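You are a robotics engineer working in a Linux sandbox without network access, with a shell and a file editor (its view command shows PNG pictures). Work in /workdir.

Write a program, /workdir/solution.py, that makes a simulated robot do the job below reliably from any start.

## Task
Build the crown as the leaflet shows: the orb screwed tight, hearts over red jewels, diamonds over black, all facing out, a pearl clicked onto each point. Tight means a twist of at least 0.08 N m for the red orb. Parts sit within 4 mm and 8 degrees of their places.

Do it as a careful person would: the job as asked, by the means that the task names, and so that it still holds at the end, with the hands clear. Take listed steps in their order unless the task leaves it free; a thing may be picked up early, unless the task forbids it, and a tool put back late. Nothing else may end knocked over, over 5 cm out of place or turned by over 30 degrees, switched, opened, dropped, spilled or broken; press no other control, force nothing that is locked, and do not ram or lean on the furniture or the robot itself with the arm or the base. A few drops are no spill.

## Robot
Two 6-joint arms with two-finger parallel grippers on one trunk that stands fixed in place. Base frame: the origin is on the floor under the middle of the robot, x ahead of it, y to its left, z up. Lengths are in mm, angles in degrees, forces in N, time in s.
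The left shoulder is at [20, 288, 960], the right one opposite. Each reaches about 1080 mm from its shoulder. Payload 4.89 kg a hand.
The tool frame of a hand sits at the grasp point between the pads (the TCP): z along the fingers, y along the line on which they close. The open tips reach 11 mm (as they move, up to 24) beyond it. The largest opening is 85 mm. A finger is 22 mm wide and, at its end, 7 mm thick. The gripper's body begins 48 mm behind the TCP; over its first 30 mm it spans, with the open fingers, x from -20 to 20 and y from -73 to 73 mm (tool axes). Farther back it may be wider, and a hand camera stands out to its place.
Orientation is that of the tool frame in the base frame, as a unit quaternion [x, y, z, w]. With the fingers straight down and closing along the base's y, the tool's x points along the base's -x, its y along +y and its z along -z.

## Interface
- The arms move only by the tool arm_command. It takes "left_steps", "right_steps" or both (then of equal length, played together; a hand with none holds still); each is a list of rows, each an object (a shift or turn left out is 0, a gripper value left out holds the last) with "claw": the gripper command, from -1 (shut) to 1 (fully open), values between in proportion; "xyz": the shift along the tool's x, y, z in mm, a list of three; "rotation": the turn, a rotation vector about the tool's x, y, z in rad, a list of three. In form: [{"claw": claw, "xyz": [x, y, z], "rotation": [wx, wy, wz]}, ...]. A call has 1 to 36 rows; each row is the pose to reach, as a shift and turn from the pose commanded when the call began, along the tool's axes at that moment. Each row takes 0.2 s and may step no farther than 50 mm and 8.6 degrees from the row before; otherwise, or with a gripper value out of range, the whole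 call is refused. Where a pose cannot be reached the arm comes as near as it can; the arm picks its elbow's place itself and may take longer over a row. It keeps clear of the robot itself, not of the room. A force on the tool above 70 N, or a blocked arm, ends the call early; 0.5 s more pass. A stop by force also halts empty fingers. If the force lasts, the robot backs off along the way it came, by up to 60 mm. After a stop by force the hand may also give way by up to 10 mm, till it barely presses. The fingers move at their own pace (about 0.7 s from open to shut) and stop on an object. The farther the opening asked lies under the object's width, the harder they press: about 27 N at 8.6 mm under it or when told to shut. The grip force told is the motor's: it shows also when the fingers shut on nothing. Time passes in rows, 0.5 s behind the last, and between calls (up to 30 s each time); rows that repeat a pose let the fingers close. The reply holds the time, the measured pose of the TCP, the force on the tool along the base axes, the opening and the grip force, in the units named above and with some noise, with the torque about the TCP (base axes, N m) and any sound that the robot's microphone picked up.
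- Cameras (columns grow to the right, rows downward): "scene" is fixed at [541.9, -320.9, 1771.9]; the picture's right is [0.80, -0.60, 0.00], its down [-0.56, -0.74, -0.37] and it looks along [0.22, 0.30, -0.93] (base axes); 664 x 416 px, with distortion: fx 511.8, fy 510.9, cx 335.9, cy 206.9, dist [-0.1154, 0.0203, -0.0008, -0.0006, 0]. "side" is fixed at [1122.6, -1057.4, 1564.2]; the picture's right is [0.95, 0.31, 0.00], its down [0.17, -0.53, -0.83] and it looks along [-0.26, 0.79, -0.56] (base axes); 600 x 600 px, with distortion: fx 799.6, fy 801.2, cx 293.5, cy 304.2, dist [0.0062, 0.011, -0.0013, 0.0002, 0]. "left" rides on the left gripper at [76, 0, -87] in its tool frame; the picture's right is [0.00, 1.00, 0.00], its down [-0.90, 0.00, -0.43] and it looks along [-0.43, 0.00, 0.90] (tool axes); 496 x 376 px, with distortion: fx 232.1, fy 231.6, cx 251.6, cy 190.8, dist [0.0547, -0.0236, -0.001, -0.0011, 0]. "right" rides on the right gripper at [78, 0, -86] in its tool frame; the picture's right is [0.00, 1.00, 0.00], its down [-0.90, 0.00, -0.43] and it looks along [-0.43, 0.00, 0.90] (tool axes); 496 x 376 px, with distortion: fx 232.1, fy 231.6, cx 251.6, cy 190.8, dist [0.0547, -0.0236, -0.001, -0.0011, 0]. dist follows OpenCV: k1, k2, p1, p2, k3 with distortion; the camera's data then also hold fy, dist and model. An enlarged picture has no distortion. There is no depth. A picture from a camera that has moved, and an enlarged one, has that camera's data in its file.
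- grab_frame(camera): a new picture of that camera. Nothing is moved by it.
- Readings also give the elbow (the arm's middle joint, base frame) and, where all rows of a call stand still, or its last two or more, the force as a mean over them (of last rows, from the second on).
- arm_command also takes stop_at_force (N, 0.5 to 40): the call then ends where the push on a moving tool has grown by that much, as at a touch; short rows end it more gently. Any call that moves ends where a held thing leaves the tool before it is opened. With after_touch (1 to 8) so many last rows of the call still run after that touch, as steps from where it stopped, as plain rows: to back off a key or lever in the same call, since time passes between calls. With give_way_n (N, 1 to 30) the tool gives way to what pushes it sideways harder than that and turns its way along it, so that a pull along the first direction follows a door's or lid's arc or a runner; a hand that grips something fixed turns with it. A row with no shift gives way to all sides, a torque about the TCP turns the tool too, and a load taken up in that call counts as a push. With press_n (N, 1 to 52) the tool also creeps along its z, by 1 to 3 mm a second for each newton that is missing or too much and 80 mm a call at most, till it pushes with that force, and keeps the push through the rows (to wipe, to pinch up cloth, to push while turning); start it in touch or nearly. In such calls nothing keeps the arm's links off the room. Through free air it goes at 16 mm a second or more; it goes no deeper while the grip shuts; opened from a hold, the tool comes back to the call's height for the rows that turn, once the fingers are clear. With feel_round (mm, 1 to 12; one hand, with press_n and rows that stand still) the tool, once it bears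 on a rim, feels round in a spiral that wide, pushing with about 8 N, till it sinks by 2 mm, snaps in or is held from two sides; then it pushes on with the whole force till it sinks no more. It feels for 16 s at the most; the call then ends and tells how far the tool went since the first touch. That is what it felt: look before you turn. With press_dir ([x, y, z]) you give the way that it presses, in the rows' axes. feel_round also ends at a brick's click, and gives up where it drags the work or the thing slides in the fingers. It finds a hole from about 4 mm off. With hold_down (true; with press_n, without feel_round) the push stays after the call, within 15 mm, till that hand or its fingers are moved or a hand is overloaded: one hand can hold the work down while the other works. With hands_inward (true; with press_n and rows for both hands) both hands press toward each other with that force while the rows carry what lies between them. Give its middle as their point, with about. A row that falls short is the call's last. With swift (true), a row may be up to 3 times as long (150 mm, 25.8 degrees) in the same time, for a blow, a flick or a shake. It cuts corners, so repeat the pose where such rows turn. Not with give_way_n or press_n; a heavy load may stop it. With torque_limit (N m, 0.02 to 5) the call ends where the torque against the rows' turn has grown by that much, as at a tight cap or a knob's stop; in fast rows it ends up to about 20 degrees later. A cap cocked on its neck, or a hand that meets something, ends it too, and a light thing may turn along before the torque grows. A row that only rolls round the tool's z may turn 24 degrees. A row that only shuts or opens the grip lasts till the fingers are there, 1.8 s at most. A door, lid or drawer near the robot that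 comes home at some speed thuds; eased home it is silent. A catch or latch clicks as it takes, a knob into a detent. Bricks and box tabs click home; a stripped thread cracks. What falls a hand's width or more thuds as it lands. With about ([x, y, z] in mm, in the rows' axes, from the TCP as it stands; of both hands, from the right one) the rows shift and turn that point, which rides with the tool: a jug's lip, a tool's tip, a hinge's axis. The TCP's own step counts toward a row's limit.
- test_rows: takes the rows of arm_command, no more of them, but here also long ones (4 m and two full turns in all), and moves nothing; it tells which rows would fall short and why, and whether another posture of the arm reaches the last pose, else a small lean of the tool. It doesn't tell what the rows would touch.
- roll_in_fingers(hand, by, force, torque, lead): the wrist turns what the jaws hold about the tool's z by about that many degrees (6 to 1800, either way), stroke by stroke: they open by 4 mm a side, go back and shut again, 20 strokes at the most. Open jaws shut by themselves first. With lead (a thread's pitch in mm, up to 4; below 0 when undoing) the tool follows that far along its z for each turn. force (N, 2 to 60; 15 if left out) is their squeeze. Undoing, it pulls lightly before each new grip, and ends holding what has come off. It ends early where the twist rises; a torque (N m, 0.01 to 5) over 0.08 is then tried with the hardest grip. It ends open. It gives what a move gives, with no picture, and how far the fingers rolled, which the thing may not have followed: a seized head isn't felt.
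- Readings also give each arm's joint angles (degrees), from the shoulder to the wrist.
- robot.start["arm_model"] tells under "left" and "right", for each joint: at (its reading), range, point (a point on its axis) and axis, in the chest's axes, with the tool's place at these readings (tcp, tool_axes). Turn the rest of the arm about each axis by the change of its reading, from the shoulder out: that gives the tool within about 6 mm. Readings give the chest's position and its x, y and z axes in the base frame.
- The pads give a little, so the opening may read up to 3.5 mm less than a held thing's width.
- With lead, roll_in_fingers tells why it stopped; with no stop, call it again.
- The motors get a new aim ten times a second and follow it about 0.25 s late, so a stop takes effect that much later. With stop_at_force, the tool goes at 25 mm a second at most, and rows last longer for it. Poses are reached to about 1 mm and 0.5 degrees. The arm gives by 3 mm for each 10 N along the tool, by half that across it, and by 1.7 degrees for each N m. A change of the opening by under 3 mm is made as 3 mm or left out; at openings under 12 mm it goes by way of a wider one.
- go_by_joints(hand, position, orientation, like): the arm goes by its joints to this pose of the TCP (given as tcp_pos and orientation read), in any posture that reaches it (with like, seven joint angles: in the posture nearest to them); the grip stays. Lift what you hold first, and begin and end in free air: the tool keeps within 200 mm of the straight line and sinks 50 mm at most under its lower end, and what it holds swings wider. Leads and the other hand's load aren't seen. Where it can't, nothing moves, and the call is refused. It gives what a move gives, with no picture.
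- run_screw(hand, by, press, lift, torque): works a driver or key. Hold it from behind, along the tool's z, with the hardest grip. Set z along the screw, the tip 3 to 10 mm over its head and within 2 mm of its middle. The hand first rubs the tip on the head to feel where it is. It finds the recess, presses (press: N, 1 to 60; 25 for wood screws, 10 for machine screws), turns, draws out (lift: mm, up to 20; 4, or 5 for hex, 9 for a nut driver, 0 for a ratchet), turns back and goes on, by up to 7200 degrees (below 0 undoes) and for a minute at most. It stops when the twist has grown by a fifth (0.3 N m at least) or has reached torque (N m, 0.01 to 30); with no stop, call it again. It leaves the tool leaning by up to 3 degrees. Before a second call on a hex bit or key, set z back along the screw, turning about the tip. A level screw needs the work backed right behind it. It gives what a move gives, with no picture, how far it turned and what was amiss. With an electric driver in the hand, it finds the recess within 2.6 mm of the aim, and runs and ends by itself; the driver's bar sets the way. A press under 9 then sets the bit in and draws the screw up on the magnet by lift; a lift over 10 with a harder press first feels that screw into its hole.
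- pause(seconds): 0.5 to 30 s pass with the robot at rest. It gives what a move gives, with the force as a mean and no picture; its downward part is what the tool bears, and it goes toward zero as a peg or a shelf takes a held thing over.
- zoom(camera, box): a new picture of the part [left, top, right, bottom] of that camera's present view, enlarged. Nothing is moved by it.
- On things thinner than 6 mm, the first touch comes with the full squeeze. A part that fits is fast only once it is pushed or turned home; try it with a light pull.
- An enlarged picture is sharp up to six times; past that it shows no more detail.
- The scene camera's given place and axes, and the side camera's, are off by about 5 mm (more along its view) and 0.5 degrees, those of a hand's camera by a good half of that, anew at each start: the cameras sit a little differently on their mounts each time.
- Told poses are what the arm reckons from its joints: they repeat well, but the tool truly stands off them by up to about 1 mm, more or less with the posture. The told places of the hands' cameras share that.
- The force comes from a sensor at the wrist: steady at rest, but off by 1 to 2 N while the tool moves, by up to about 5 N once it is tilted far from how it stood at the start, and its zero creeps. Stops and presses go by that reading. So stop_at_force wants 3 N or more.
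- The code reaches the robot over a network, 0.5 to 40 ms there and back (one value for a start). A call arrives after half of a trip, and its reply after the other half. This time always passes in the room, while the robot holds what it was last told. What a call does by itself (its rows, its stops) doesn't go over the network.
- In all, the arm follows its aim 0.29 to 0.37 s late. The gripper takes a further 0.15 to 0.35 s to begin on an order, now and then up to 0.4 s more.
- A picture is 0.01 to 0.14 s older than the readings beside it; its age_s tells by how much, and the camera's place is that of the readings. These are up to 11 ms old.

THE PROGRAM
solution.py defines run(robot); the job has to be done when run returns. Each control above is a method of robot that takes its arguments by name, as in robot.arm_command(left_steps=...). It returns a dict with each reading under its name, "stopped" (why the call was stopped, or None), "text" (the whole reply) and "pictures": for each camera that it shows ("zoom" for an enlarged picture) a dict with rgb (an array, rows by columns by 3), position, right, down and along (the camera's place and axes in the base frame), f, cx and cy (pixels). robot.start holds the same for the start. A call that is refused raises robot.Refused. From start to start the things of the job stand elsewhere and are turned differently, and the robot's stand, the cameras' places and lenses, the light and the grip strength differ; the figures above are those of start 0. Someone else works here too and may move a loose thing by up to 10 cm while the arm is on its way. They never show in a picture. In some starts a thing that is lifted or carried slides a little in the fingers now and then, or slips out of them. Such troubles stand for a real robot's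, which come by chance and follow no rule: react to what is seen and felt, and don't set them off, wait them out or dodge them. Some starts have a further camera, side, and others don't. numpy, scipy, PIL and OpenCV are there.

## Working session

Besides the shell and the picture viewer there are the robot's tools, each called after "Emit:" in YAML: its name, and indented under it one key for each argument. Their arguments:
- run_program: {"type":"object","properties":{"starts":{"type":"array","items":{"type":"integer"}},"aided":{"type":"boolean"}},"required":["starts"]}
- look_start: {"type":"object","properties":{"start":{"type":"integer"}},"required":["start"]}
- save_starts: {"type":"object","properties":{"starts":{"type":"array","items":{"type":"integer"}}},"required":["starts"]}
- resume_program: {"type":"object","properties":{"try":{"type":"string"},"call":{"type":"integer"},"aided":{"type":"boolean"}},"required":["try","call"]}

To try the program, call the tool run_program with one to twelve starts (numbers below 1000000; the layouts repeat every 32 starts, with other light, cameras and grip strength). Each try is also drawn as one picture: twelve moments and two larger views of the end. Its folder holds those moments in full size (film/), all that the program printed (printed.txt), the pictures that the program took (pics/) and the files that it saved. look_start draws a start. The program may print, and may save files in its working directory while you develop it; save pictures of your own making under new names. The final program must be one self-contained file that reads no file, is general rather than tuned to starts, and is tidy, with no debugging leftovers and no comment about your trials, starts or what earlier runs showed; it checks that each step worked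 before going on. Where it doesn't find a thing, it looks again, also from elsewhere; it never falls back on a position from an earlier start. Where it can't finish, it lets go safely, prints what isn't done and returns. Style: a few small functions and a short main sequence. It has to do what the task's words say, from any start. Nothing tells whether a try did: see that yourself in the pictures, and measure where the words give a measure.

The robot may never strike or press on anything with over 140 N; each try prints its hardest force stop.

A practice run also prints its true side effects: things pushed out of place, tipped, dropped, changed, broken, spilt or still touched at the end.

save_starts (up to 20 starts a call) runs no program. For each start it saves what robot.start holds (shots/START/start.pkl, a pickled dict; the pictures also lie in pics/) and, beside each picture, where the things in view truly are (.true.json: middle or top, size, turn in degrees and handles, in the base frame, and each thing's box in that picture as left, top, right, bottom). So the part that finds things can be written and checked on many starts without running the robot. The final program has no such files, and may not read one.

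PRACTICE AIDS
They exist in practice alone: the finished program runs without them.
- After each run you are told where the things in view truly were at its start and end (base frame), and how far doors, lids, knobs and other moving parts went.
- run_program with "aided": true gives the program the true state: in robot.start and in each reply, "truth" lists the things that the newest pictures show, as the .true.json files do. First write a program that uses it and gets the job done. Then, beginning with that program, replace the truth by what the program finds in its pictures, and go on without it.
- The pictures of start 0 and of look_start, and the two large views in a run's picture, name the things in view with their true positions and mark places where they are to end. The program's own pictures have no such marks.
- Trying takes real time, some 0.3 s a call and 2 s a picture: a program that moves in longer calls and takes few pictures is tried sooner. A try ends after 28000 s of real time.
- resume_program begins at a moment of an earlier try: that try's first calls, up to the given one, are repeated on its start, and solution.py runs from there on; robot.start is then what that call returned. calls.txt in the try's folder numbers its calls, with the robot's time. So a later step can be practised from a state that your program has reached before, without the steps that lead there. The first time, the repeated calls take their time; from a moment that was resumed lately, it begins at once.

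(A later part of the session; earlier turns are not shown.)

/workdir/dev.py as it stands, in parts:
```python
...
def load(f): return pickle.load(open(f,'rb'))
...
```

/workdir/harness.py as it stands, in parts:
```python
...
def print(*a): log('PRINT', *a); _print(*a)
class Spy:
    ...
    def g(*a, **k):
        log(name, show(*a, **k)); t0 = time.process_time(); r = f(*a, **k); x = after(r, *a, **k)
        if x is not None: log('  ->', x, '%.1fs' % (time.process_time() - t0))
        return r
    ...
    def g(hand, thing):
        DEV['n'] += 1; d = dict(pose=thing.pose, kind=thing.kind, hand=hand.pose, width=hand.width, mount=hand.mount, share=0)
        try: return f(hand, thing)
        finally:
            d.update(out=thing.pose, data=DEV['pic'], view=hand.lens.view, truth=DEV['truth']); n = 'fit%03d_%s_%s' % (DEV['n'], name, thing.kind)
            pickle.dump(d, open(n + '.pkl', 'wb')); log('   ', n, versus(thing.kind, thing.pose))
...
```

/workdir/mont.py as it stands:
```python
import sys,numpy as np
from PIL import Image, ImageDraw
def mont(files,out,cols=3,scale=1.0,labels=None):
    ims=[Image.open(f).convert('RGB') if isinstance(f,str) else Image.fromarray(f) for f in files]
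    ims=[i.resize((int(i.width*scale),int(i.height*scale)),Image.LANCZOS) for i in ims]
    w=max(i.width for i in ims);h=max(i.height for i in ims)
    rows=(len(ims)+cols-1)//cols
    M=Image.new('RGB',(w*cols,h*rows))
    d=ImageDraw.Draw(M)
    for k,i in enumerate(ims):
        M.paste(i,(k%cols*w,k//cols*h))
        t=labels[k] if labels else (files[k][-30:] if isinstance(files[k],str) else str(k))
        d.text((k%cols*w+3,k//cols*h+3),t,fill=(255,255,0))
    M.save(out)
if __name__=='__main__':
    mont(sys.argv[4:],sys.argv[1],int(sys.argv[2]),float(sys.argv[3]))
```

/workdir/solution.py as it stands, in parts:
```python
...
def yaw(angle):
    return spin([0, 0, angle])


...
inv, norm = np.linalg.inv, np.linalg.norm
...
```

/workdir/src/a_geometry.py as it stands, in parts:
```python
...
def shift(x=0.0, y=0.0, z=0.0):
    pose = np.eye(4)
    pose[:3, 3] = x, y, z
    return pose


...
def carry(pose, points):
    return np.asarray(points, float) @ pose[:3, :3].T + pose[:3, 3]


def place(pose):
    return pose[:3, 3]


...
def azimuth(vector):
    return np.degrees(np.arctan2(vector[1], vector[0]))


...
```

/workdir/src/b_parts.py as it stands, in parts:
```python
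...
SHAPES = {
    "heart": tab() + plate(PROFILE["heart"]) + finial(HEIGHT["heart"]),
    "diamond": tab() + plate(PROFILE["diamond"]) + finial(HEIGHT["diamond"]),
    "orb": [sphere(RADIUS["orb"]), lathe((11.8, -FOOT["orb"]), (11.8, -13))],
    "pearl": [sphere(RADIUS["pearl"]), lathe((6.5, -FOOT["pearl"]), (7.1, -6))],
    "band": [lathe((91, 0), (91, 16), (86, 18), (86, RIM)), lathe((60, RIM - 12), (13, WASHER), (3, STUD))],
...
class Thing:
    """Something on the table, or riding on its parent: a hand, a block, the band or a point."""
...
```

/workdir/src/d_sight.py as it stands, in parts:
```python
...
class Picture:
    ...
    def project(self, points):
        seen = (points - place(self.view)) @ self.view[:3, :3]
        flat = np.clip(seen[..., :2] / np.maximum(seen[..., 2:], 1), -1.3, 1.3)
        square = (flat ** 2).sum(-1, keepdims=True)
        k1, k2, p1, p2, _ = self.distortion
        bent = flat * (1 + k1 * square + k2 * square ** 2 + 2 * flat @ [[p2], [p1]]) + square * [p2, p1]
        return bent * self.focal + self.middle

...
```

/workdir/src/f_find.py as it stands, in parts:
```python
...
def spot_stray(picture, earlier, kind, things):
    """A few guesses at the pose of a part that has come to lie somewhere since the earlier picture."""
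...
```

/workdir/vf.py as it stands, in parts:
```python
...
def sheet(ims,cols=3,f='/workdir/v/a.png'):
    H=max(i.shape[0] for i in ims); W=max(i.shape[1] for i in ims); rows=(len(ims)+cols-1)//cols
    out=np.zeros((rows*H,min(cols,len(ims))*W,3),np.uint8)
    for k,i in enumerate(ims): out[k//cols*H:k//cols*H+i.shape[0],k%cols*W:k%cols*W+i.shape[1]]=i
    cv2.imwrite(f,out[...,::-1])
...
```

```bash
cd /workdir && cat src/g_bench.py src/h_plan.py
```

```text
class Bench:
    """The two hands, and what is known of the things on the table."""

    def __init__(self, robot):
        self.robot, self.hands = robot, [Hand(robot, "left"), Hand(robot, "right")]
        self.things, self.band, self.tight = [], None, False
        self.clutter, self.open_places, self.scene_error = np.zeros((1, 3)), np.zeros((0, 3)), np.zeros(3)
        self.earlier, self.counts = None, collections.Counter()  # of the last look at the table that missed nothing

    def is_mounted(self, thing):
        faces_out = thing.local[:2, 0] @ thing.local[:2, 3] > 0
        return thing.rides_on(self.band) and (faces_out or thing.kind not in HEIGHT)

    def mounted(self, *kinds):
        return [thing for thing in self.things if thing.kind in kinds and self.is_mounted(thing)]

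    def spare(self, *kinds):
        return [thing for thing in self.things if thing.kind in kinds and not self.is_mounted(thing)]

    def obstacles(self, *without):
        return np.vstack([self.clutter] + [thing.cloud() for thing in self.things
                                           if thing not in without and thing.parent not in self.hands])

    def go(self, hand, goal, opening=None):
        """Sends one hand to the goal, with the other out of its way."""
        self.hands[self.hands[0] is hand].park(self.obstacles())
        hand.travel(goal, self.obstacles(), opening)

    def park(self):
        for hand in self.hands:
            hand.park(self.obstacles())

    def recover(self):
        """After a mishap: lifts the hands straight up, forgets a load that is gone, and doubts where things stand."""
        for hand in self.hands:
            if hand.held and hand.width < 2:
                self.things.remove(hand.held)
                hand.held = None
            with contextlib.suppress(Trouble, self.robot.Refused):
                hand.move(within_reach(hand.side, raised(hand.aim, np.clip(1000 - hand.aim[2, 3], 0, 120))), step=15)
        if len(self.mounted(*HEIGHT)) < 6 and not any(hand.held for hand in self.hands):
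            for block in self.spare("block"):
                block.seen = False

    def note(self, picture):
        """Takes in the things that a picture of the table shows; returns them."""
        found = []
        for thing in spot_things(picture):
            if thing.kind in RADIUS and any(norm(np.subtract(*picture.project(np.array([thing.spot, place(other.pose)])))) < 8
                                            for other in self.things if other.kind == thing.kind and other.parent):
                continue
            gaps = {other: norm(other.spot - thing.spot)
                    for other in self.things if other.kind == thing.kind and not other.parent and other not in found}
            known = min(gaps, key=gaps.get, default=None)
            if known is None or gaps[known] > (8 if thing.kind in RADIUS else 150):
                self.things.append(thing)
                known = thing
            elif gaps[known] > 8:
                turn = wrap(azimuth(thing.pose[:3, 0]) - azimuth(known.pose[:3, 0]), 180) * (thing.kind == "block")
                known.pose, known.seen = shift(*(thing.spot - known.spot)) @ known.pose @ yaw(turn), False
            known.spot = thing.spot
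            found.append(known)
        return found

    def overview(self):
        """Takes in the scene camera's picture of the table, with the arms out of the way; returns it."""
        self.park()
        picture = Picture(self.robot.grab_frame(camera="scene")["pictures"]["scene"])
        picture.view = shift(*self.scene_error) @ picture.view
        found = self.note(picture)
        self.things = [thing for thing in self.things if thing in found or thing.parent or thing.kind not in KIT]
        self.clutter, self.open_places = spot_clutter(picture, self.things)
        return picture

    def survey(self):
        """Looks over the table, then closely at whatever is new, has moved or is missing."""
        if self.band is None:
            self.meet_band()
        picture = self.overview()
        if not self.band.seen:
            self.inspect_band()
        for thing in self.spare("block") + self.mounted(*HEIGHT):
            if not thing.seen:
                (self.inspect_block if thing.kind == "block" else self.inspect_point)(thing)
        counts = collections.Counter(thing.kind for thing in self.things) & collections.Counter(KIT)
        for kind in self.counts - counts:
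            self.find_stray(kind, picture)
        if not self.counts - counts:
            self.earlier, self.counts = picture, counts

    def meet_band(self):
        """The first close look at the band also shows by how much the scene camera is off."""
        self.overview()
        for hand in self.hands:
            hand.calibrate()
        if not self.spare("band"):
            self.search("band")
        band = self.spare("band")[0]
        self.inspect_band(band)
        shown, share = fit(self.overview(), band.pose, MODELS["band"], (10, 10, 0.1, 0.1, 0.1, 0.1), tries=30)
        self.scene_error = (place(band.pose) - place(shown)) * [1, 1, 0] * (share > 0.2)
        self.band, self.things, band.spot = band, [band], band.spot + self.scene_error

    def find_stray(self, kind, picture):
        """Looks closely, from up to three sides, at the place where a missing part seems to have fallen."""
        guesses = spot_stray(picture, self.earlier, kind, self.things)
        for headings in (range(-40, 41, 20), range(50, 111, 20), range(-110, -49, 20)) if guesses else ():
            with contextlib.suppress(Trouble):
                stray = Thing(kind, guesses[0])
                hand = self.view(carry(stray.pose, [0, 0, 20]), headings, 15)
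                find_ball(hand, stray) if kind in RADIUS else find_fallen(hand, stray, guesses, self.things)
                self.things.append(stray)
                self.clutter, self.open_places = spot_clutter(picture, self.things)
                return

    def search(self, kind):
        """Looks for a thing that the scene camera does not show, with the hands' cameras."""
        for x, y in ((800, 0), (750, 250), (750, -250), (550, 0), (950, -150)):
            with contextlib.suppress(Trouble):
                hand = self.view(np.array([x, y, TABLE + 80]), range(-60, 61, 20), 10)
                self.note(Picture(self.robot.grab_frame(camera=hand.name)["pictures"][hand.name]))
            if self.spare(kind):
                return
        raise Trouble(f"no {kind} is to be seen")

    def view(self, target, headings, slant):
        """Brings an empty hand's camera to look at the target, at some slant from the vertical."""
        cloud, options = self.obstacles(), []
        for hand, heading, extra in itertools.product(self.hands, headings, (0, 10)):
            tool = pointing(heading, slant + extra - 20)
            eye = target - 250 * pointing(heading, slant + extra)[:3, 2]
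            tool = shift(*(eye - place(tool @ hand.mount))) @ tool
            if not hand.held and clearance(hand.side, tool, 85, cloud) > 20:
                options.append((min(ease(hand.side, tool), 100) - extra - 0.02 * norm(target - shoulder(hand.side)), hand, tool))
        if not options:
            raise Trouble("there is no room to look from")
        _, hand, tool = max(options, key=lambda option: option[0])
        self.go(hand, within_reach(hand.side, tool), 85)
        return hand

    def inspect_band(self, band=None):
        band = band or self.band
        hand = self.view(carry(band.pose, [0, 0, RIM]), range(-45, 46, 15), 48)
        picture = find_band(hand, band, self.mounted("orb", *HEIGHT), 10)
        if not self.mounted(*HEIGHT):
            read_jewels(picture, band)
        band.seen = True

    def inspect_block(self, block):
        heading = wrap(azimuth(block.pose[:3, 0]), 180)
        hand = self.view(carry(block.pose, [0, 0, 30]), [heading + turn for turn in (-35, 35, 145, 215)], 40)
        picture = hand.look(carry(block.pose, np.r_[SHAPES["block"][0], box([-BLOCK_PITCH, BLOCK_PITCH], [0], [112])]), 12)
        settle_on(picture, block, (5, 5, 0.2, 0.1, 0.1, 3), 0.2)
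        block.pose = levelled(block.pose)
        self.things = [thing for thing in self.things if thing.parent is not block] + read_block(picture, block)
        block.seen = True

    def inspect_point(self, point):
        """Looks from elsewhere for a point that was let go in the band, and counts it as fallen if it does not show."""
        heading = azimuth(point.pose[:3, 0])
        hand = self.view(carry(point.pose, [0, 0, 30]), [heading + turn for turn in (-30, 0, 30, 150, 180, 210)], 45)
        try:
            find_point(hand, point, 0.36)
        except Trouble:
            self.things.remove(point)


# ---------------------------------------------------------------- choosing grips

OPENING = {"heart": 18.0, "diamond": 18.0, "orb": 48.0, "pearl": 32.0}
ENTRY = {"heart": TAB, "diamond": TAB, "orb": STUD - WASHER, "pearl": PIN}  # how deep a part goes into or onto its seat
BACK = shift(z=-40)

Move = collections.namedtuple("Move", "value hand thing grip seat")


def point_grips(point):
    """The plate is pinched from aslant, beside the collar, with the camera above looking down along it."""
    for face, tilt in itertools.product((90, -90), (30, 40, 50) if point.kind == "heart" else (20, 25, 15)):
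        sin, cos = np.sin(np.radians(tilt)), np.cos(np.radians(tilt))
        height = 31 if point.kind == "heart" else 9 + 11 * sin
        aside = max(0, (21 - (HEIGHT[point.kind] - 9 - height) * sin) / cos)
        tool = yaw(face) @ shift(aside, 0, height) @ pointing(0, -tilt) @ shift(z=-fingertip(4))
        yield abs(tilt - (30 if point.kind == "heart" else 20)) / 100, point.pose @ tool


def collar_grips(point):
    """A fallen point is pinched by its collar, near a corner of the pads, with the camera on the side of its tab."""
    middle = carry(point.pose, collar(point.kind))
    for tilt in (45, 35, 55, 25, 10, 0, -20, -40):
        sin, cos = abs(np.sin(np.radians(tilt))), np.cos(np.radians(tilt))
        margin = np.clip((middle[2] - TABLE - 0.5) / (sin + cos), 5 / (sin + cos), 6)
        offset = shift((11 - margin) * (1 if tilt > 0 else -1), 0, margin - fingertip(11))
        yield abs(tilt - 40) / 200, shift(*middle) @ pointing(azimuth(point.pose[:3, 2]), -tilt) @ offset


def ball_grips(ball):
    """A ball is pinched square to its axis, best with the camera on the side of its foot; at a pinch, end to end."""
    size, asides = RADIUS[ball.kind], (0,) if lean(ball.pose) < 20 or ball.kind == "orb" else (0, 7, -7)
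    for heading, tilt, aside in itertools.product(range(0, 360, 10), (15, 30, 38, 45, 0, -15, -30, -45, -55), asides):
        tool = shift(*place(ball.pose)) @ pointing(heading, tilt) @ shift(aside, 0, 3 + size / 3 - fingertip(2 * size))
        x, y, z = ball.pose[:3, 2] @ tool[:3, :3]
        lift, hold = max(0, 1.5 - headroom(tool, 2 * size)), np.degrees(np.arctan2(-x, -z))
        if abs(y) < 0.3 and lift < (1.5 if aside else 4):
            yield abs(hold - 15) / 150 + 0.3 * (hold < -1) + abs(y) + abs(aside) / 10, raised(tool, lift)
        elif abs(y) > 0.985 and lift < 4 and not aside:
            yield 1, raised(tool, lift) @ shift(y=y * (size - FOOT[ball.kind] - 1) / 2)


def grips(thing):
    if thing.kind in RADIUS:
        return ball_grips(thing)
    return point_grips(thing) if lean(thing.pose) < 20 else collar_grips(thing)


def rating(hand, tool, opening, cloud):
    """How much room the hand has to come to this pose and to leave it: 1 is plenty, below 0 too little."""
    room = min((ease(hand.side, tool, tool @ BACK, raised(tool, 35)) - 1) / 12, (lean(tool) - 123) / 2, 1)
    for pose in (tool, tool @ BACK):
        if room > 0:
            room = min(room, (clearance(hand.side, pose, opening, cloud) - 2) / 8)
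    return room


def free_seats(bench, kind):
    """The places on the crown that still want a part of this kind; a ball may sit there at any turn."""
    band = bench.band
    if kind in HEIGHT:
        seats = [Thing(kind, slot_pose(band.pose, index), band) for index in range(kind == "diamond", 6, 2)]
    elif kind == "orb":
        seats = [Thing(kind, band.pose @ shift(z=WASHER + FOOT[kind]), band)]
    else:
        seats = [Thing(kind, point.pose @ shift(z=HEIGHT[point.kind] - PIN + FOOT[kind]), point)
                 for point in bench.mounted("diamond") + bench.mounted("heart")]
    seats = [seat for seat in seats if all(norm(place(seat.pose) - place(part.pose)) > 20 for part in bench.mounted(kind))]
    return [Thing(kind, seat.pose @ yaw(turn), seat.parent) for seat in seats
            for turn in (range(0, 360, 20) if kind in RADIUS else [0])]


def in_sight(hand, tool, seat, cloud):
    """How clear a view the camera has of the pin that a pearl is meant for, on the scale of the ratings."""
    ray = np.linspace(place(raised(tool, PIN + 14) @ hand.mount), carry(seat.pose, [0, 0, -FOOT["pearl"]]), 21)[:16]
    return (min(norm(cloud - spot, axis=1).min() for spot in ray) - 5) / 5


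def best_seat(hand, grip, seats, cloud):
    """The seat that leaves a hand with this grip most room, and its rating."""
    best = (0, None)
    for seat in sorted(seats, key=lambda seat: -ease(hand.side, seat.pose @ grip)):
        room = rating(hand, seat.pose @ grip, OPENING[seat.kind], cloud) if best[0] < 1 else 0
        if room > best[0] and seat.kind == "pearl" and seat.parent:
            room = min(room, in_sight(hand, seat.pose @ grip, seat, cloud))
        best = max(best, (room, seat), key=lambda pair: pair[0])
    return best


def best_move(bench, things, seats):
    """The best way to take one of the things to one of the seats, or None."""
    picks, best = [], None
    for thing in things:
        cloud = bench.obstacles(thing)
        if thing.parent in bench.hands:
            picks.append((1, 0, thing.parent, thing, inv(thing.local), cloud))
            continue
        for hand, (cost, tool) in itertools.product(bench.hands, grips(thing)):
            cost += 0.001 * norm(place(tool) - shoulder(hand.side)) + 0.001 * abs(posture(hand.side, tool)[1])
            picks.append((rating(hand, tool, OPENING[thing.kind], cloud), cost, hand, thing, inv(thing.pose) @ tool, cloud))
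    for room, cost, hand, thing, grip, cloud in sorted(picks, key=lambda pick: pick[1] - pick[0]):
        if room > 0 and (best is None or room - cost > best.value + 0.1):
            seat_room, seat = best_seat(hand, grip, seats, cloud)
            if seat and (best is None or min(room, seat_room) - cost > best.value):
                best = Move(min(room, seat_room) - cost, hand, thing, grip, seat)
    return best


def awkward_ball(bench):
    """A ball that rests on something, or a pearl that no hand could reach once all points stand on the band; or None."""
    crown = [seat.cloud() for kind in HEIGHT for seat in free_seats(bench, kind)]
    for ball in bench.spare(*RADIUS):
        if lean(ball.pose) > 170:
            return ball
        if crown and ball.kind == "pearl":
            cloud = np.vstack([bench.obstacles(ball, *bench.spare(*HEIGHT))] + crown)
            if not any(rating(hand, tool, OPENING["pearl"], cloud) > 0.2 for _, tool in ball_grips(ball) for hand in bench.hands):
                return ball
    return None


def arc(tool, middle, turn):
    """Rows that take the tool clockwise round the vertical through the middle."""
    return [shift(*middle) @ yaw(-angle) @ inv(shift(*middle)) @ tool for angle in np.linspace(0, turn, int(turn / 8) + 2)]


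def orb_grip(bench, turn):
    """An empty hand and its grip, in the orb's frame, from which it can turn the mounted orb that far; or None."""
    orb, options = bench.mounted("orb")[0], []
    middle, cloud = place(orb.pose), bench.obstacles(orb)
    for hand, tilt, heading in itertools.product(bench.hands, (0, 12, 24, 36), range(0, 360, 10)):
        tool = shift(*middle) @ pointing(heading, tilt) @ shift(z=-15)
        way = arc(tool, middle, turn)[::3] + arc(tool, middle, turn)[-1:]
        room = 0 if hand.held else min(ease(hand.side, *way) / 12, 1)
        if room > 0 and posture(hand.side, tool)[1] - turn > -ROLL_LIMIT:
            room = min(room, rating(hand, tool, 42, cloud), rating(hand, way[-1], 42, bench.clutter))
            if room > 0:
                options.append((room - tilt / 100, hand, inv(shift(*middle)) @ tool))
    return max(options, key=lambda option: option[0])[1:] if options else None
```

```bash
cd /workdir && cat src/i_steps.py harness.py build.py
```

```text
# ---------------------------------------------------------------- the steps

def check_hold(bench, hand):
    thing = hand.held
    if hand.width < 2:
        hand.held = None
        bench.things.remove(thing)
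        raise Trouble(f"the {thing.kind} is not in the fingers")


def take(bench, move):
    """Picks the thing up, unless a close look shows it standing otherwise than the move supposed."""
    hand, thing, expected = move.hand, move.thing, move.thing.pose
    bench.go(hand, within_reach(hand.side, raised(thing.pose @ move.grip @ BACK, 25 * (thing.kind in HEIGHT))), OPENING[thing.kind])
    (find_point if thing.kind in HEIGHT else find_ball)(hand, thing)
    if norm(place(thing.pose) - place(expected)) > 12 or lean(inv(expected) @ thing.pose) > 10:
        return False
    tool = thing.pose @ move.grip if thing.kind in HEIGHT else shift(*(place(thing.pose) - place(expected))) @ expected @ move.grip
    hand.move(tool @ BACK)
    if hand.move(tool, step=8, stop_at_force=8):
        hand.move(tool @ BACK)
        raise Trouble(f"the fingers meet something on their way to the {thing.kind}")
    hand.grip(0)
    hand.held = thing
    thing.attach(hand)
    if thing.kind in HEIGHT:
        thing.local = inv(move.grip)
    check_hold(bench, hand)
    hand.move(raised(tool, 35), step=12)
    if thing.kind in HEIGHT:
        hand.move(within_reach(hand.side, raised(tool, 70)), step=20)
    check_hold(bench, hand)
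    return True


def release(hand, parent):
    thing, hand.held = hand.held, None
    thing.attach(parent)
    hand.grip(OPENING[thing.kind])
    hand.move(hand.aim @ BACK, step=15)


def open_spots(bench, near):
    """Some open places on the table, those first that suit both arms and lie near the given place."""
    return sorted(bench.open_places, key=lambda spot: max(norm(spot - shoulder(side)) for side in (1, -1))
                  + 0.3 * norm(spot - near))[:40:5]


def lay_down(bench, hand, tool):
    """Lowers the held thing toward this pose of the tool till it touches, and lets go."""
    bench.go(hand, raised(tool, 25))
    check_hold(bench, hand)
    hand.move(raised(tool, -1.5), step=4, stop_at_force=4)
    release(hand, None)


def put_aside(bench, hand):
    """Lays the held thing on an open place, whichever way up it is."""
    for spot in open_spots(bench, place(hand.pose)):
        tool = shift(*spot) @ shift(z=24 + 90 * (hand.held.kind in HEIGHT)) @ pointing(0, 0)
        if rating(hand, tool, OPENING[hand.held.kind], bench.obstacles()) > 0:
            lowest = carry(tool @ hand.held.local, CLOUDS[hand.held.kind])[:, 2].min() - TABLE
            return lay_down(bench, hand, raised(tool, -min(lowest, headroom(tool, hand.width))))
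    raise Trouble(f"there is no room to put the {hand.held.kind} down")


def rests(kind):
    """The ways to leave a part on the table that make it easier to pick up, the best first."""
    if kind in HEIGHT:
        return [[shift(z=3) @ flat(heading) @ shift(z=-30) for heading in headings] for headings in ((180, 160, 200), (90, 270))]
    return [[shift(z=FOOT[kind]) @ yaw(turn) for turn in range(0, 360, 20)],
            [shift(z=RADIUS[kind]) @ yaw(turn) @ pitch(LYING[kind]) @ yaw(roll) for turn in (150, 180, 210) for roll in (0, -15, 15)]]


def rearrange(bench, thing):
    """Moves a loose part to an open place, turned as well as the hand can manage; tells whether there was a way."""
    plans = itertools.product(rests(thing.kind), open_spots(bench, place(thing.pose))) if lean(thing.pose) < 170 else ()
    for poses, spot in plans:
        if move := best_move(bench, [thing], [Thing(thing.kind, shift(*spot) @ pose) for pose in poses]):
            if move.hand.held or take(bench, move):
                lay_down(bench, move.hand, move.seat.pose @ move.grip)
            return True
    move = best_move(bench, [thing], [thing])
    if move and (move.hand.held or take(bench, move)):
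        put_aside(bench, move.hand)
    return move is not None


def grip_orb(bench, turns):
    """Puts open fingers round the mounted orb, for the first of these turns that a hand can make in one stroke."""
    orb = bench.mounted("orb")[0]
    for turn in turns:
        if hold := orb_grip(bench, turn):
            hand, grip = hold
            bench.go(hand, shift(*place(orb.pose)) @ grip @ BACK, 42)
            find_band(hand, bench.band, bench.mounted("orb", *HEIGHT), 3)
            hand.move(shift(*place(orb.pose)) @ grip, step=12)
            return turn, hand, hand.aim, place(orb.pose)
    raise Trouble("the orb cannot be reached for turning")


def turn_crown(bench, parts, least):
    """Turns the crown by its orb, the way that tightens it, till a move of one of the parts has at least this value."""
    band, start, values = bench.band, bench.band.pose, {}
    for turn in range(15, 360, 15):
        band.pose = start @ yaw(-turn)
        move = best_move(bench, parts, free_seats(bench, parts[0].kind))
        band.pose = start
        if move and move.value > least:
            values[turn] = move.value - turn / 300
        elif values:
            break
    if not values:
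        return False
    turn, hand, tool, middle = grip_orb(bench, range(max(values, key=values.get), 0, -15))
    hand.grip(0)
    band.seen = False
    hand.follow(arc(tool, middle, turn))
    band.pose = band.pose @ yaw(-turn)
    hand.grip(42)
    hand.move(hand.aim @ BACK)
    bench.inspect_band()
    return True


def screw_orb(bench):
    """Turns the orb down, pressing the band onto the table meanwhile, till it resists well over 0.08 N m."""
    turn, hand, tool, middle = grip_orb(bench, (300, 240, 180, 130, 90, 60))
    bench.band.seen, stiff = False, False
    for _ in range(2000 // turn):
        hand.grip(0)
        if abs(hand.width - 29) > 3:
            break
        if stiff:
            idle = hand.torque[2]
            for angle in range(4, 50, 4):
                hand.follow([raised(arc(tool, middle, angle)[-1], -5)] * 2)
                bench.tight = hand.torque[2] - idle > 0.2
                if bench.tight:
                    break
            stiff = False
        else:
            stiff = hand.follow([raised(pose, -3) for pose in arc(tool, middle, turn)], torque_limit=0.2)
        hand.grip(42)
        if bench.tight:
            break
        hand.move(tool)
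    hand.move(raised(hand.aim, 5) @ BACK, step=15)
    if not bench.tight:
        raise Trouble("the orb does not get tight")


def line_up(bench, hand, seat):
    """Holds the part over its seat, by what the hand's camera shows of both; returns the tool's pose at the seat.

    Returns None if part or seat is so far from where it was thought to be that the move must be planned anew.
    """
    thing = hand.held
    planned, aside = seat.pose @ inv(thing.local), shift(25 if thing.kind in HEIGHT else 0)
    bench.go(hand, within_reach(hand.side, raised(seat.pose @ aside @ inv(thing.local), ENTRY[thing.kind] + 14)))
    check_hold(bench, hand)
    find_held(hand)
    if thing.kind == "pearl":
        find_pin(hand, seat.parent)
    else:
        find_band(hand, bench.band, bench.mounted("orb", *HEIGHT) + [thing], 2)
    tool = seat.pose @ inv(thing.local)
    if differs(tool, planned, 7, 6):
        return None
    hand.move(raised(tool, ENTRY[thing.kind] + 4), step=20)
    return tool


def click(hand, tool):
    """Pushes a pearl down on its pin till it clicks, unless it is driven sideways or slides up the pads."""
    idle = hand.force
    for depth in range(7, 29, 3):
        if hand.clicked or norm((hand.force - idle) * [3, 3, 1]) > 30 or hand.pose[2, 3] < tool[2, 3] - 11:
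            break
        hand.follow([raised(tool, -depth)] * 2)
    hand.move(raised(hand.pose, 1), step=6)
    return hand.clicked


def put_on(bench, hand, seat):
    """Lowers the held part into or onto its seat, and lets go once it is home; tells whether it is."""
    thing, tool = hand.held, line_up(bench, hand, seat)
    if tool is None:
        return False
    stalled, hand.clicked = tool[2, 3] + {"orb": 7, "pearl": 3}.get(thing.kind, 4), False
    hand.move(raised(tool, -2), step=3, stop_at_force=12)
    if hand.pose[2, 3] > stalled:
        hand.feel(9)
    check_hold(bench, hand)
    home = hand.pose[2, 3] < stalled
    if thing.kind == "pearl":
        home = hand.clicked or home and click(hand, shift(*(place(hand.pose) - place(tool))[:2]) @ tool)
    if not home:
        hand.move(raised(hand.pose, tool[2, 3] - hand.pose[2, 3] + ENTRY[thing.kind] + 18), step=8)
        if thing.kind == "pearl":
            put_aside(bench, hand)
        return False
    by_collar = abs(thing.local[1, 0]) < 0.8
    release(hand, seat.parent)
    thing.pose = seat.pose
    if thing.kind in HEIGHT:
        picture = find_point(hand, thing, 0.36)
        if by_collar and shows_back(picture, thing.pose):
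            thing.pose = thing.pose @ yaw(180)
    return True


def add_part(bench, kind, choosy):
    """Fetches a part of this kind and puts it on the crown, or else does what has to come before that."""
    if not bench.spare(kind):
        bench.search(kind)
    for _ in range(8):
        held = [hand.held for hand in bench.hands if hand.held]
        astray = [part for part in bench.spare(kind) if kind in HEIGHT and part.parent in (None, bench.band)]
        parts = held or astray or bench.spare(kind)
        ready = held or [part for part in parts if kind in HEIGHT or lean(part.pose) < 20]
        move = best_move(bench, ready, free_seats(bench, kind))
        if move is None or choosy and move.value < -0.35:
            if ready and bench.tight and turn_crown(bench, ready, move.value + 0.3 if move else -9):
                return
        if move is None:
            if any(rearrange(bench, part) for part in parts if kind in RADIUS or part.parent is None):
                return
            break
        if not held:
            take(bench, move)
        elif put_on(bench, move.hand, move.seat):
            return
    raise Trouble(f"no {kind} can be brought to the crown")


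def jobs_left(bench):
    """What remains to be done, in the leaflet's order."""
    missing = {kind: [kind] * (count - len(bench.mounted(kind))) for kind, count in KIT.items()}
    return missing["orb"] + ["screw"] * (not bench.tight) + missing["heart"] + missing["diamond"] + missing["pearl"]


def do_next_step(bench, tries):
    bench.survey()
    job = jobs_left(bench)[0]
    for hand in bench.hands:
        if hand.held and (hand.held.kind != job or tries % 4 == 3):
            return put_aside(bench, hand)
    if tries < 4 and not any(hand.held for hand in bench.hands) and (ball := awkward_ball(bench)) and rearrange(bench, ball):
        return
    screw_orb(bench) if job == "screw" else add_part(bench, job, choosy=tries < 2)


def clear_away(bench):
    """Puts down whatever a hand still holds, and takes the arms back."""
    for hand in bench.hands:
        with contextlib.suppress(Trouble, bench.robot.Refused):
            if hand.held:
                put_aside(bench, hand)
            hand.park(bench.obstacles())


def run(robot):
    bench, tries, fewest = Bench(robot), 0, np.inf
    while (jobs := jobs_left(bench)) and tries < 12:
        tries, fewest = (0, len(jobs)) if len(jobs) < fewest else (tries + 1, fewest)
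        try:
            do_next_step(bench, tries)
        except (Trouble, robot.Refused) as trouble:
            print("Trouble:", trouble)
            bench.recover()
    clear_away(bench)
    print("Not done: " + ", ".join(jobs) if jobs else "The crown is built.")


# ======== DEV HARNESS
import pickle, time, traceback, base64, zlib
np.set_printoptions(linewidth=220, suppress=True, precision=1)
DEV = dict(n=0, calls=0, t=0.0, truth=[], last={}, pic=None)
NAMES = {'band': 'crown band', 'pearl': 'pearl', 'orb': 'red orb', 'block': 'slotted block', 'heart': 'tall heart point', 'diamond': 'short diamond point'}
MID = {'band': 36.5, 'block': 13.5, 'heart': 32.25, 'diamond': 21.25, 'orb': -4.4, 'pearl': -1}
_print = print
def log(*a): _print('[%d %.0f]' % (DEV['calls'], DEV['t']), *a, file=open('log.txt', 'a'), flush=True)
def print(*a): log('PRINT', *a); _print(*a)
class Spy:
    def __init__(s, robot): s._r = robot; s.start = robot.start; s.Refused = robot.Refused
    def __getattr__(s, name):
        def call(**kw):
            r = getattr(s._r, name)(**kw); DEV['calls'] += 1; DEV['t'] = r.get('t', DEV['t'])
            if r.get('pictures'):
                DEV['truth'] = r.get('truth') or []; DEV['pic'] = list(r['pictures'].values())[0]
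                if kw.get('camera') == 'scene':
                    pickle.dump((DEV['pic'], DEV['truth']), open('scene%03d.pkl' % DEV['calls'], 'wb'))
                    now = [t for t in DEV['truth']]
                    if DEV['last']:
                        log('  changed:', [(t['name'][-11:], [int(v) for v in t['centre']], int(t['yaw']), t['tilt']) for t in now if not any(o['name'] == t['name'] and norm(np.subtract(o['centre'], t['centre'])) < 4 and abs(wrap(o['yaw'] - t['yaw'])) < 8 for o in DEV['last'])])
                    DEV['last'] = now
            extra = [l for l in r['text'].split('\n') if l.startswith(('heard', 'stopped')) or 'out of reach' in l]
            if extra: log('  !', [e[:130] for e in extra])
            return r
        return call
def versus(kind, pose):
    if kind not in NAMES: return ''
    c = carry(pose, [0, 0, MID[kind]]); T = [t for t in DEV['truth'] if t['name'] == NAMES[kind]]
    if not T: return 'no truth'
    t = min(T, key=lambda t: norm(t['centre'] - c)); a = azimuth(pose[:3, 0])
    dy = {'band': wrap(a - t['yaw'] - 30, 120), 'block': wrap(a - t['yaw'] + 90, 180), 'heart': wrap(a - t['yaw'] + 90), 'diamond': wrap(a - t['yaw'] + 90)}.get(kind, 0)
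    return 'err %s dyaw %.1f lean %.1f/%d' % (c - t['centre'], dy, lean(pose), t['tilt'])
_fit = fit
def fit(picture, pose, model, spread, pivot=(0, 0, 0), tries=8):
    t0 = time.process_time(); out, share = _fit(picture, pose, model, spread, pivot, tries)
    if DEV.get('quiet') is not None:
        DEV['quiet'].append(share); return out, share
    kind = next((k.split()[-1] for k, m in MODELS.items() if m is model), 'part')
    if traceback.extract_stack()[-2].name in ('find_ball', '<listcomp>', '<dictcomp>', 'read_block'): return out, share
    DEV['n'] += 1
    stack = [f.name for f in traceback.extract_stack()[:-1] if f.name.startswith(('find_', 'inspect_', 'calib', 'read_'))]
    d = inv(pose @ shift(*pivot)) @ out @ shift(*pivot)
    name = 'fit%03d_%s_%s' % (DEV['n'], stack[-1] if stack else '', kind)
    pickle.dump(dict(data=DEV['pic'], view=picture.view, pose=pose, out=out, kind=kind, spread=spread, pivot=pivot, tries=tries, truth=DEV['truth'], share=share, hidden=picture.hidden), open(name + '.pkl', 'wb'))
    log('   ', name, 'q %.2f' % share, 'd', place(d), rotvec(d), versus(kind, out), '%.1fs' % (time.process_time() - t0))
    return out, share
def traced(name, show=lambda *a, **k: '', after=lambda r, *a, **k: None):
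    f = globals()[name]
    def g(*a, **k):
        log(name, show(*a, **k)); t0 = time.process_time(); r = f(*a, **k); x = after(r, *a, **k)
        if x is not None: log('  ->', x, '%.1fs' % (time.process_time() - t0))
        return r
    globals()[name] = g
def tellmove(m):
    if not m: return 'none'
    P, Q = m.thing.pose @ m.grip, m.seat.pose @ m.grip
    return '%.2f %s %s at %s tilt %.0f roll %.0f -> %s tilt %.0f roll %.0f' % (m.value, m.hand.name, m.thing.kind, place(m.thing.pose), 180 - lean(P), posture(m.hand.side, P)[1], place(m.seat.pose), 180 - lean(Q), posture(m.hand.side, Q)[1])
traced('take', lambda b, m: tellmove(m), lambda r, b, m: (r, m.hand.width))
traced('put_on', lambda b, h, s: '%s %s' % (s.kind, place(s.pose)), lambda r, *a: r)
for _n in ('turn_crown', 'screw_orb', 'rearrange', 'lay_down'): traced(_n)
traced('read_block', after=lambda r, *a: [(t.kind, round(azimuth(t.pose[:3, 0]))) for t in r])
def logged(name):
    f = globals()[name]
    def g(hand, thing):
        DEV['n'] += 1; d = dict(pose=thing.pose, kind=thing.kind, hand=hand.pose, width=hand.width, mount=hand.mount, share=0)
        try: return f(hand, thing)
        finally:
            d.update(out=thing.pose, data=DEV['pic'], view=hand.lens.view, truth=DEV['truth']); n = 'fit%03d_%s_%s' % (DEV['n'], name, thing.kind)
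            pickle.dump(d, open(n + '.pkl', 'wb')); log('   ', n, versus(thing.kind, thing.pose))
    globals()[name] = g
logged('find_ball')
_follow = Hand.follow
def follow(self, poses, opening=None, **limits):
    r = _follow(self, poses, opening, **limits)
    if limits or len(poses) == 2 and poses[0] is poses[1]:
        log('    touch' if limits else '    step', r, 'off', place(self.pose) - place(poses[-1]), 'F', self.force, 'Tz', self.torque[2], 'w', self.width)
    return r
Hand.follow = follow
_feel = Hand.feel
def feel(self, force):
    z = self.pose[2, 3]; _feel(self, force); log('    FEEL dz %.1f' % (self.pose[2, 3] - z), 'F', self.force, 'w', self.width)
Hand.feel = feel
def held_logged(name):
    f = globals()[name]
    def g(hand):
        thing = hand.held; DEV['n'] += 1; DEV['quiet'] = []; d = dict(pose=thing.pose, kind=('held ' if thing.kind in HEIGHT else '') + thing.kind, hand=hand.pose, width=hand.width, mount=hand.mount)
        try: return f(hand)
        finally:
            d.update(out=thing.pose, data=DEV['pic'], view=hand.lens.view, truth=DEV['truth'], share=max(DEV['quiet'], default=0)); n = 'fit%03d_%s_%s' % (DEV['n'], name, thing.kind); s = inv(d['pose']) @ thing.pose
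            pickle.dump(d, open(n + '.pkl', 'wb')); log('   ', n, 'q %.2f' % d['share'], 'd', place(s), rotvec(s), versus(thing.kind, thing.pose), 'SLIDE' if differs(s, np.eye(4), 5, 6) else ''); DEV['quiet'] = None
    globals()[name] = g
held_logged('find_held_point'); held_logged('find_held_ball')
_survey = Bench.survey
def snapshot(self):
    r = self.robot; self.robot = None
    for h in self.hands: h.robot = None; h.lens.rgb = np.zeros(h.lens.rgb.shape, np.uint8)
    state = dict(bench={k: v for k, v in vars(self).items() if k not in ('hands', 'things', 'band')}, band=self.things.index(self.band) if self.band else None,
                 hands=[{k: v for k, v in vars(h).items() if k not in ('held', 'lens')} for h in self.hands], lens=[vars(h.lens) for h in self.hands],
                 things=[{**vars(t), 'parent': None if t.parent is None else (self.things + self.hands).index(t.parent)} for t in self.things])
    self.robot = r
    for h in self.hands: h.robot = r
    return zlib.compress(pickle.dumps(state))
def restore(robot, blob):
    s = pickle.loads(zlib.decompress(blob)); b = Bench.__new__(Bench); vars(b).update(s['bench']); b.robot = robot
    b.hands = [Hand.__new__(Hand) for _ in range(2)]; b.things = [Thing.__new__(Thing) for _ in s['things']]
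    for h, v, l in zip(b.hands, s['hands'], s['lens']):
        vars(h).update(v); h.robot = robot; h.held = None; h.lens = Picture.__new__(Picture); vars(h.lens).update(l)
    for t, v in zip(b.things, s['things']):
        vars(t).update(v); t.parent = None if v['parent'] is None else (b.things + b.hands)[v['parent']]
        if t.parent in b.hands: t.parent.held = t
    b.band = None if s['band'] is None else b.things[s['band']]
    return b
def survey(self):
    open('state%03d.bin' % DEV['calls'], 'wb').write(snapshot(self))
    log('== survey; left:', ' '.join(j[0] for j in jobs_left(self)))
    _survey(self)
    log('  spare', [(t.kind[0], *place(t.pose)[:2].astype(int).tolist()) for t in self.spare('orb', 'pearl')], len(self.clutter))
Bench.survey = survey
_run = run
def run(robot):
    global Bench
    robot = Spy(robot)
    if RESUME:
        DEV['calls'] = RESUME[0]; b = restore(robot, base64.b64decode(RESUME[1])); Bench = lambda r: b
        Hand.calibrate = lambda s: None
    _run(robot)
    robot.grab_frame(camera='scene')
import sys,glob,base64,os
src=''.join(open(f).read() for f in sorted(glob.glob('/workdir/src/[a-z]_*.py')))
if sys.argv[1:2]!=['final']:
    res=None
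    if len(sys.argv)>2: res=(int(sys.argv[2]),base64.b64encode(open(glob.glob('/workdir/runs/%s*/state%03d.bin'%(sys.argv[1],int(sys.argv[2])))[0],'rb').read()).decode())
    src+=open('/workdir/harness.py').read()+'RESUME = %r\n'%(res,)+(open(os.environ['X']).read() if os.environ.get('X') else '')
open('/workdir/solution.py','w').write(src); compile(src,'s','exec'); print(len(src.split('\n')),'lines')
```

```bash
cd /workdir && cat dev.py lg.py ed.py vf.py; cat e6.py e7.py | head -80; ls runs | tail -30; ls -lt | head -20
```

```text
import sys,time,pickle,glob,os
exec(''.join(open(f).read() for f in sorted(glob.glob('/workdir/src/[a-z]_*.py'))))
from mont import mont
np.set_printoptions(linewidth=200,suppress=True,precision=2)
def load(f): return pickle.load(open(f,'rb'))
def draw(pic,pose,model,scale=1,gain=1.4,col=(0,255,255),im=None):
    if im is None: im=cv2.resize(np.clip(pic.rgb*gain,0,255).astype(np.uint8),None,fx=scale,fy=scale,interpolation=cv2.INTER_CUBIC)
    pts,_,_=outline(pic,pose,[m[0] for m in model])
    for u,v in (pic.project(carry(pose,pts))+.5)*scale-.5:
        cv2.circle(im,(int(round(u)),int(round(v))),0,col,-1)
    return im
def scan(pic,pose,a,b,w=(0,0,0),n=600,least=.12):
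    a,b,w=[np.array(v,float) for v in(a,b,w)]
    t=np.linspace(0,1,n); pts=a+t[None,:,None]*(b-a)+np.linspace(-1,1,9)[:,None,None]*w
    s=pic.sample(pic.project(carry(pose,pts))).mean(0); g=norm(gaussian_filter1d(s,3,axis=0,order=1),axis=1)
    k=np.argmax(abs(b-a))
    return [(round(float(pts[4,i,k]),2),round(float(g[i]/g.max()),1)) for i in range(1,n-1) if g[i]>g[i-1] and g[i]>=g[i+1] and g[i]>least*g.max()]
def flat(pic,pose,ax,ay,xr,yr,res=.1,gain=1.4,grid=5,off=(0,0,0)):
    xs=np.arange(*xr,res); ys=np.arange(yr[1],yr[0],-res)
    pts=np.array(off,float)+xs[None,:,None]*np.eye(3)[ax]+ys[:,None,None]*np.eye(3)[ay]
    im=np.clip(pic.sample(pic.project(carry(pose,pts)))*gain,0,255).astype(np.uint8); ov=im.copy()
    for g in range(-200,200,grid):
        x=int(round((g-xr[0])/res)); y=int(round((yr[1]-g)/res))
        cv2.line(ov,(x,0),(x,9999),(0,255,255)); cv2.line(ov,(0,y),(9999,y),(0,255,255))
        cv2.putText(im,str(g),(x+2,11),0,.35,(255,255,255)); cv2.putText(im,str(g),(1,y-2),0,.35,(255,255,255))
    return cv2.addWeighted(im,.8,ov,.2,0)
import sys,glob,re
f=glob.glob('/workdir/runs/%s*/log.txt'%sys.argv[1])[0]; a,b=(list(map(int,sys.argv[2:4]))+[0,9999][len(sys.argv[2:4]):]); L=open(f).read().split('\n'); out=[]
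for i,l in enumerate(L):
    if not l: continue
    n=int(l[1:].split()[0])
    if not a<=n<=b: continue
    if 'find_band' in l and 'find_band' in L[i+1]: continue
    if 'changed: []' in l or 'read_block' in l and 'fit' in l or '  spare' in l and '-v' not in sys.argv or 'force on the tool changed' in l or 'ball_part' in l: continue
    l=re.sub(r' +',' ',l).replace('[ ','[').replace('find_','').replace('. ',' ').replace('.]',']'); l=re.sub(r' \d+\.\ds$','',l); l=re.sub(r'^\[(\d+) \d+\]',r'\1',l).replace('fit','')
    print(l[:190])
import re,glob
def path(f): return glob.glob('/workdir/src/%s_*.py'%f)[0] if len(f)==1 else f
def sub(f,a,b,n=1):
    f=path(f); s=open(f).read()
    if s.count(a)==0 or n==1 and s.count(a)>1: print('!! SKIPPED (%d found):'%s.count(a),a[:70]); return
    open(f,'w').write(s.replace(a,b))
def fn(f,name,new):
    f=path(f); s=open(f).read()
    m=re.search(r'^( *)def %s\(.*\n(?:(?:\1 +.*|)\n)*'%name,s,re.M)
    if not m: print('!! NO FUNCTION',name); open('/workdir/lost_%s.txt'%name,'w').write(new); return
    old=m.group(0); tail=old[len(old.rstrip('\n')):]
    open(f,'w').write(s[:m.start()]+(new.strip('\n')+tail if new.strip() else '')+s[m.end():])
from dev import *
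# usage: vf.py RUN n n n ...   shows the fits (cyan: result; magenta: start guess if -g)
def getfit(run,n):
    f=glob.glob('/workdir/runs/%s*/fit%03d_*.pkl'%(run,int(n)))[0]; d=load(f); p=Picture(d['data']); p.view=d['view']; p.hidden=d.get('hidden',p.hidden); d['pic']=p; d['name']=os.path.basename(f); return d
def show(d,size=480,guess=False,pose=None,none=False):
    p=d['pic']; sc=size/max(p.rgb.shape[:2]); m=MODELS.get(d['kind']) or MODELS['pearl'][:1]
    im=cv2.resize(np.clip(p.rgb*1.3,0,255).astype(np.uint8),None,fx=sc,fy=sc,interpolation=cv2.INTER_AREA if sc<1 else cv2.INTER_CUBIC)
    if guess: draw(p,d['pose'],m,sc,col=(255,0,255),im=im)
    if not none: draw(p,d['out'] if pose is None else pose,m,sc,im=im)
    cv2.putText(im,d['name'][3:-4]+' %.2f'%d['share'],(2,12),0,.4,(255,255,255)); return im
def sheet(ims,cols=3,f='/workdir/v/a.png'):
    H=max(i.shape[0] for i in ims); W=max(i.shape[1] for i in ims); rows=(len(ims)+cols-1)//cols
    out=np.zeros((rows*H,min(cols,len(ims))*W,3),np.uint8)
    for k,i in enumerate(ims): out[k//cols*H:k//cols*H+i.shape[0],k%cols*W:k%cols*W+i.shape[1]]=i
    cv2.imwrite(f,out[...,::-1])
if __name__=='__main__':
    a=[x for x in sys.argv[2:] if x[0]!='-']; size=next((int(x[2:]) for x in sys.argv if x.startswith('-s')),420)
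    sheet([show(getfit(sys.argv[1],n),size,'-g' in sys.argv,none='-n' in sys.argv) for n in a],max(1,1300//size))
def run(robot):
    L,R=Hand(robot,'left'),Hand(robot,'right')
    pin=V(791,42,871); H=L;O=R
    H.move(H.cp-V(0,0,11),step=2)
    for k in range(14):
        r=H.move(H.cp-V(0,0,1.5),hold=2)
        if 'click' in r['text']: print(r['text'][-300:]); print(r.keys())
        if H.F[2]>25: break
    p=zoomat(robot,O,pin,25,'a');  tell(p,'pearl')
    for k in range(7):
        r=H.move(H.cp+V(0,0,2.5),hold=2)
    H.move(H.cp+V(0,0,20),step=5)
    p=zoomat(robot,O,pin+V(0,0,20),60,'b');  print([(t['name'],t['centre'],t['tilt']) for t in p['truth'] if t['centre'][2]>800 or 'crown' in t['name']])
import time
def run(robot):
    t0=time.time()
    R=Hand(robot,'right'); rng=np.random.default_rng(0); A=att(20,15); g=V(780,-80,950)
    R.travel(g,A,v=False)
    def go(mode):
        d=rng.normal(size=3); d*=30/np.linalg.norm(d)
        R.move(g+d,A,v=False)
        if mode=='fast': R.move(g,A,v=False)
        if mode=='hold': R.move(g,A,v=False,hold=4)
        if mode=='ease': R.send([(g+d*k,A) for k in (.5,.2,.08,.03,.01,0)],v=False)
        if mode=='desc': R.move(g+V(0,0,12),A,v=False); R.move(g,A,step=1.5,v=False)
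        if mode=='dith': R.send([(g+d*.3,A)]+[(g+V(1,1,1)*k,A) for k in (2,-1.6,1.3,-1,.8,-.6,.4,-.2,0)],v=False)
        if mode=='corr':
            R.move(g,A,v=False,hold=1); es=[R.p-g]
            for k in range(4):
                R.move(R.cp+(g-R.p)*.7,A,v=False); es.append(R.p-g)
            print('   ',np.round(np.linalg.norm(es,axis=1),1))
        if mode=='corrdesc':
            R.move(g+V(0,0,10),A,v=False); R.move(g+V(0,0,4),A,v=False,step=2); e=g-R.p; e[2]=0
            R.move(g+.6*e,A,step=1,v=False)
        return R.p-g
    for mode in('fast','hold','ease','desc','dith','corr','corrdesc'):
        e=np.array([go(mode) for k in range(10)])
        print(mode,np.round(e.mean(0),2),np.round(e.std(0),2),np.round(np.abs(e).max(0),2))
    print(time.time()-t0)
017_start67
018_start33
018_start37
018_start43
018_start67
019_start37
020_start38
020_start46
020_start47
020_start52
020_start54
020_start55
020_start57
020_start60
020_start64
020_start66
020_start73
020_start82
021_start104
021_start106
021_start108
021_start109
021_start112
021_start113
021_start115
021_start117
021_start122
021_start123
021_start125
021_start126
total 293968
-rw-r--r--  1 agent agent     23376 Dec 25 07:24 e5.py
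-rw-r--r--  1 agent agent       670 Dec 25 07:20 t_se.py
-rw-r--r--  1 agent agent       655 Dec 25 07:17 t_sz.py
-rw-r--r--  1 agent agent       944 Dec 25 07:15 v_st.py
-rw-r--r--  1 agent agent      1258 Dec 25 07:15 e4.py
-rw-r--r--  1 agent agent      1603 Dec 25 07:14 t_wing.py
-rw-r--r--  1 agent agent      1424 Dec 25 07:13 t_pin.py
-rw-r--r--  1 agent agent      1765 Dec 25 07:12 st2.py
drwxr-xr-x 57 agent agent      4096 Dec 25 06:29 runs
-rw-r--r--  1 agent agent       499 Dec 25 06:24 m1.txt
-rw-r--r--  1 agent agent     70526 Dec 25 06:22 solution.py
-rw-r--r--  1 agent agent      8334 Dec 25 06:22 harness.py
-rw-r--r--  1 agent agent      5277 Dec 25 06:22 e3.py
-rw-r--r--  1 agent agent      4443 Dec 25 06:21 e2.py
-rw-r--r--  1 agent agent       887 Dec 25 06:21 t_hb.py
-rw-r--r--  1 agent agent      1552 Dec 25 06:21 e1.py
-rw-r--r--  1 agent agent       953 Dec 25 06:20 st1.py
-rw-r--r--  1 agent agent       187 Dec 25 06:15 m0.txt
-rw-r--r--  1 agent agent       934 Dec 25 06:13 th4.py
```

```bash
cd /workdir && export OMP_NUM_THREADS=1 && cat > t_stray.py <<'EOF'
from dev import *
from vf import sheet
NAMES={'crown band':'band','pearl':'pearl','red orb':'orb','slotted block':'block','tall heart point':'heart','short diamond point':'diamond'}
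MID = {'band': 36.5, 'block': 13.5, 'heart': 32.25, 'diamond': 21.25, 'orb': -4.4, 'pearl': -1}
ims=[]
for run,a,b,kind in (('020_start38',364,371,'diamond'),('021_start106',295,308,'pearl'),('021_start122',363,396,'pearl')):
    (pa,ta),(pb,tb)=[load('runs/%s/scene%03d.pkl'%(run,n)) for n in (a,b)]
    A,B=Picture(pa),Picture(pb)
    ch=[t for t in tb if not any(o['name']==t['name'] and norm(np.subtract(o['centre'],t['centre']))<4 for o in ta)]
    print(run,[(t['name'],t['centre'],t['yaw'],t['tilt']) for t in ch])
    things=[]
    for t in tb:
        k=NAMES.get(t['name'])
        if k and t not in ch and norm(np.subtract(t['centre'][:2],(770,0)))<600:
            things.append(Thing(k,shift(*t['centre'])@yaw(t['yaw']+{'band':30}.get(k,-90))@shift(z=-MID[k])))
    t0=time.time(); g=spot_stray(B,A,kind,things); print([ (place(p),azimuth(p[:3,2])) for p in g],time.time()-t0)
    c=B.project(np.array(ch[0]['centre'],float)).astype(int)
    im=cv2.resize(np.clip(B.rgb*1.2,0,255).astype(np.uint8),None,fx=4,fy=4,interpolation=cv2.INTER_CUBIC)
    for p in g[:1]:
        for u,v in (B.project(carry(p,np.vstack(SHAPES[kind])[::7]))+.5)*4: cv2.circle(im,(int(u),int(v)),0,(0,255,255),-1)
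    ims.append(im[max(0,c[1]*4-200):c[1]*4+200,max(0,c[0]*4-200):c[0]*4+200])
sheet(ims)
EOF
python3 t_stray.py
```

```text
020_start38 [('short diamond point', [740.0, -220.0, 747.0], -104.0, 82)]Traceback (most recent call last):
  File "/workdir/t_stray.py", line 16, in <module>
    t0=time.time(); g=spot_stray(B,A,kind,things); print([ (place(p),azimuth(p[:3,2])) for p in g],time.time()-t0)
                      ~~~~~~~~~~^^^^^^^^^^^^^^^^^
  File "<string>", line 639, in spot_stray
TypeError: flat() missing 5 required positional arguments: 'pose', 'ax', 'ay', 'xr', and 'yr'
```

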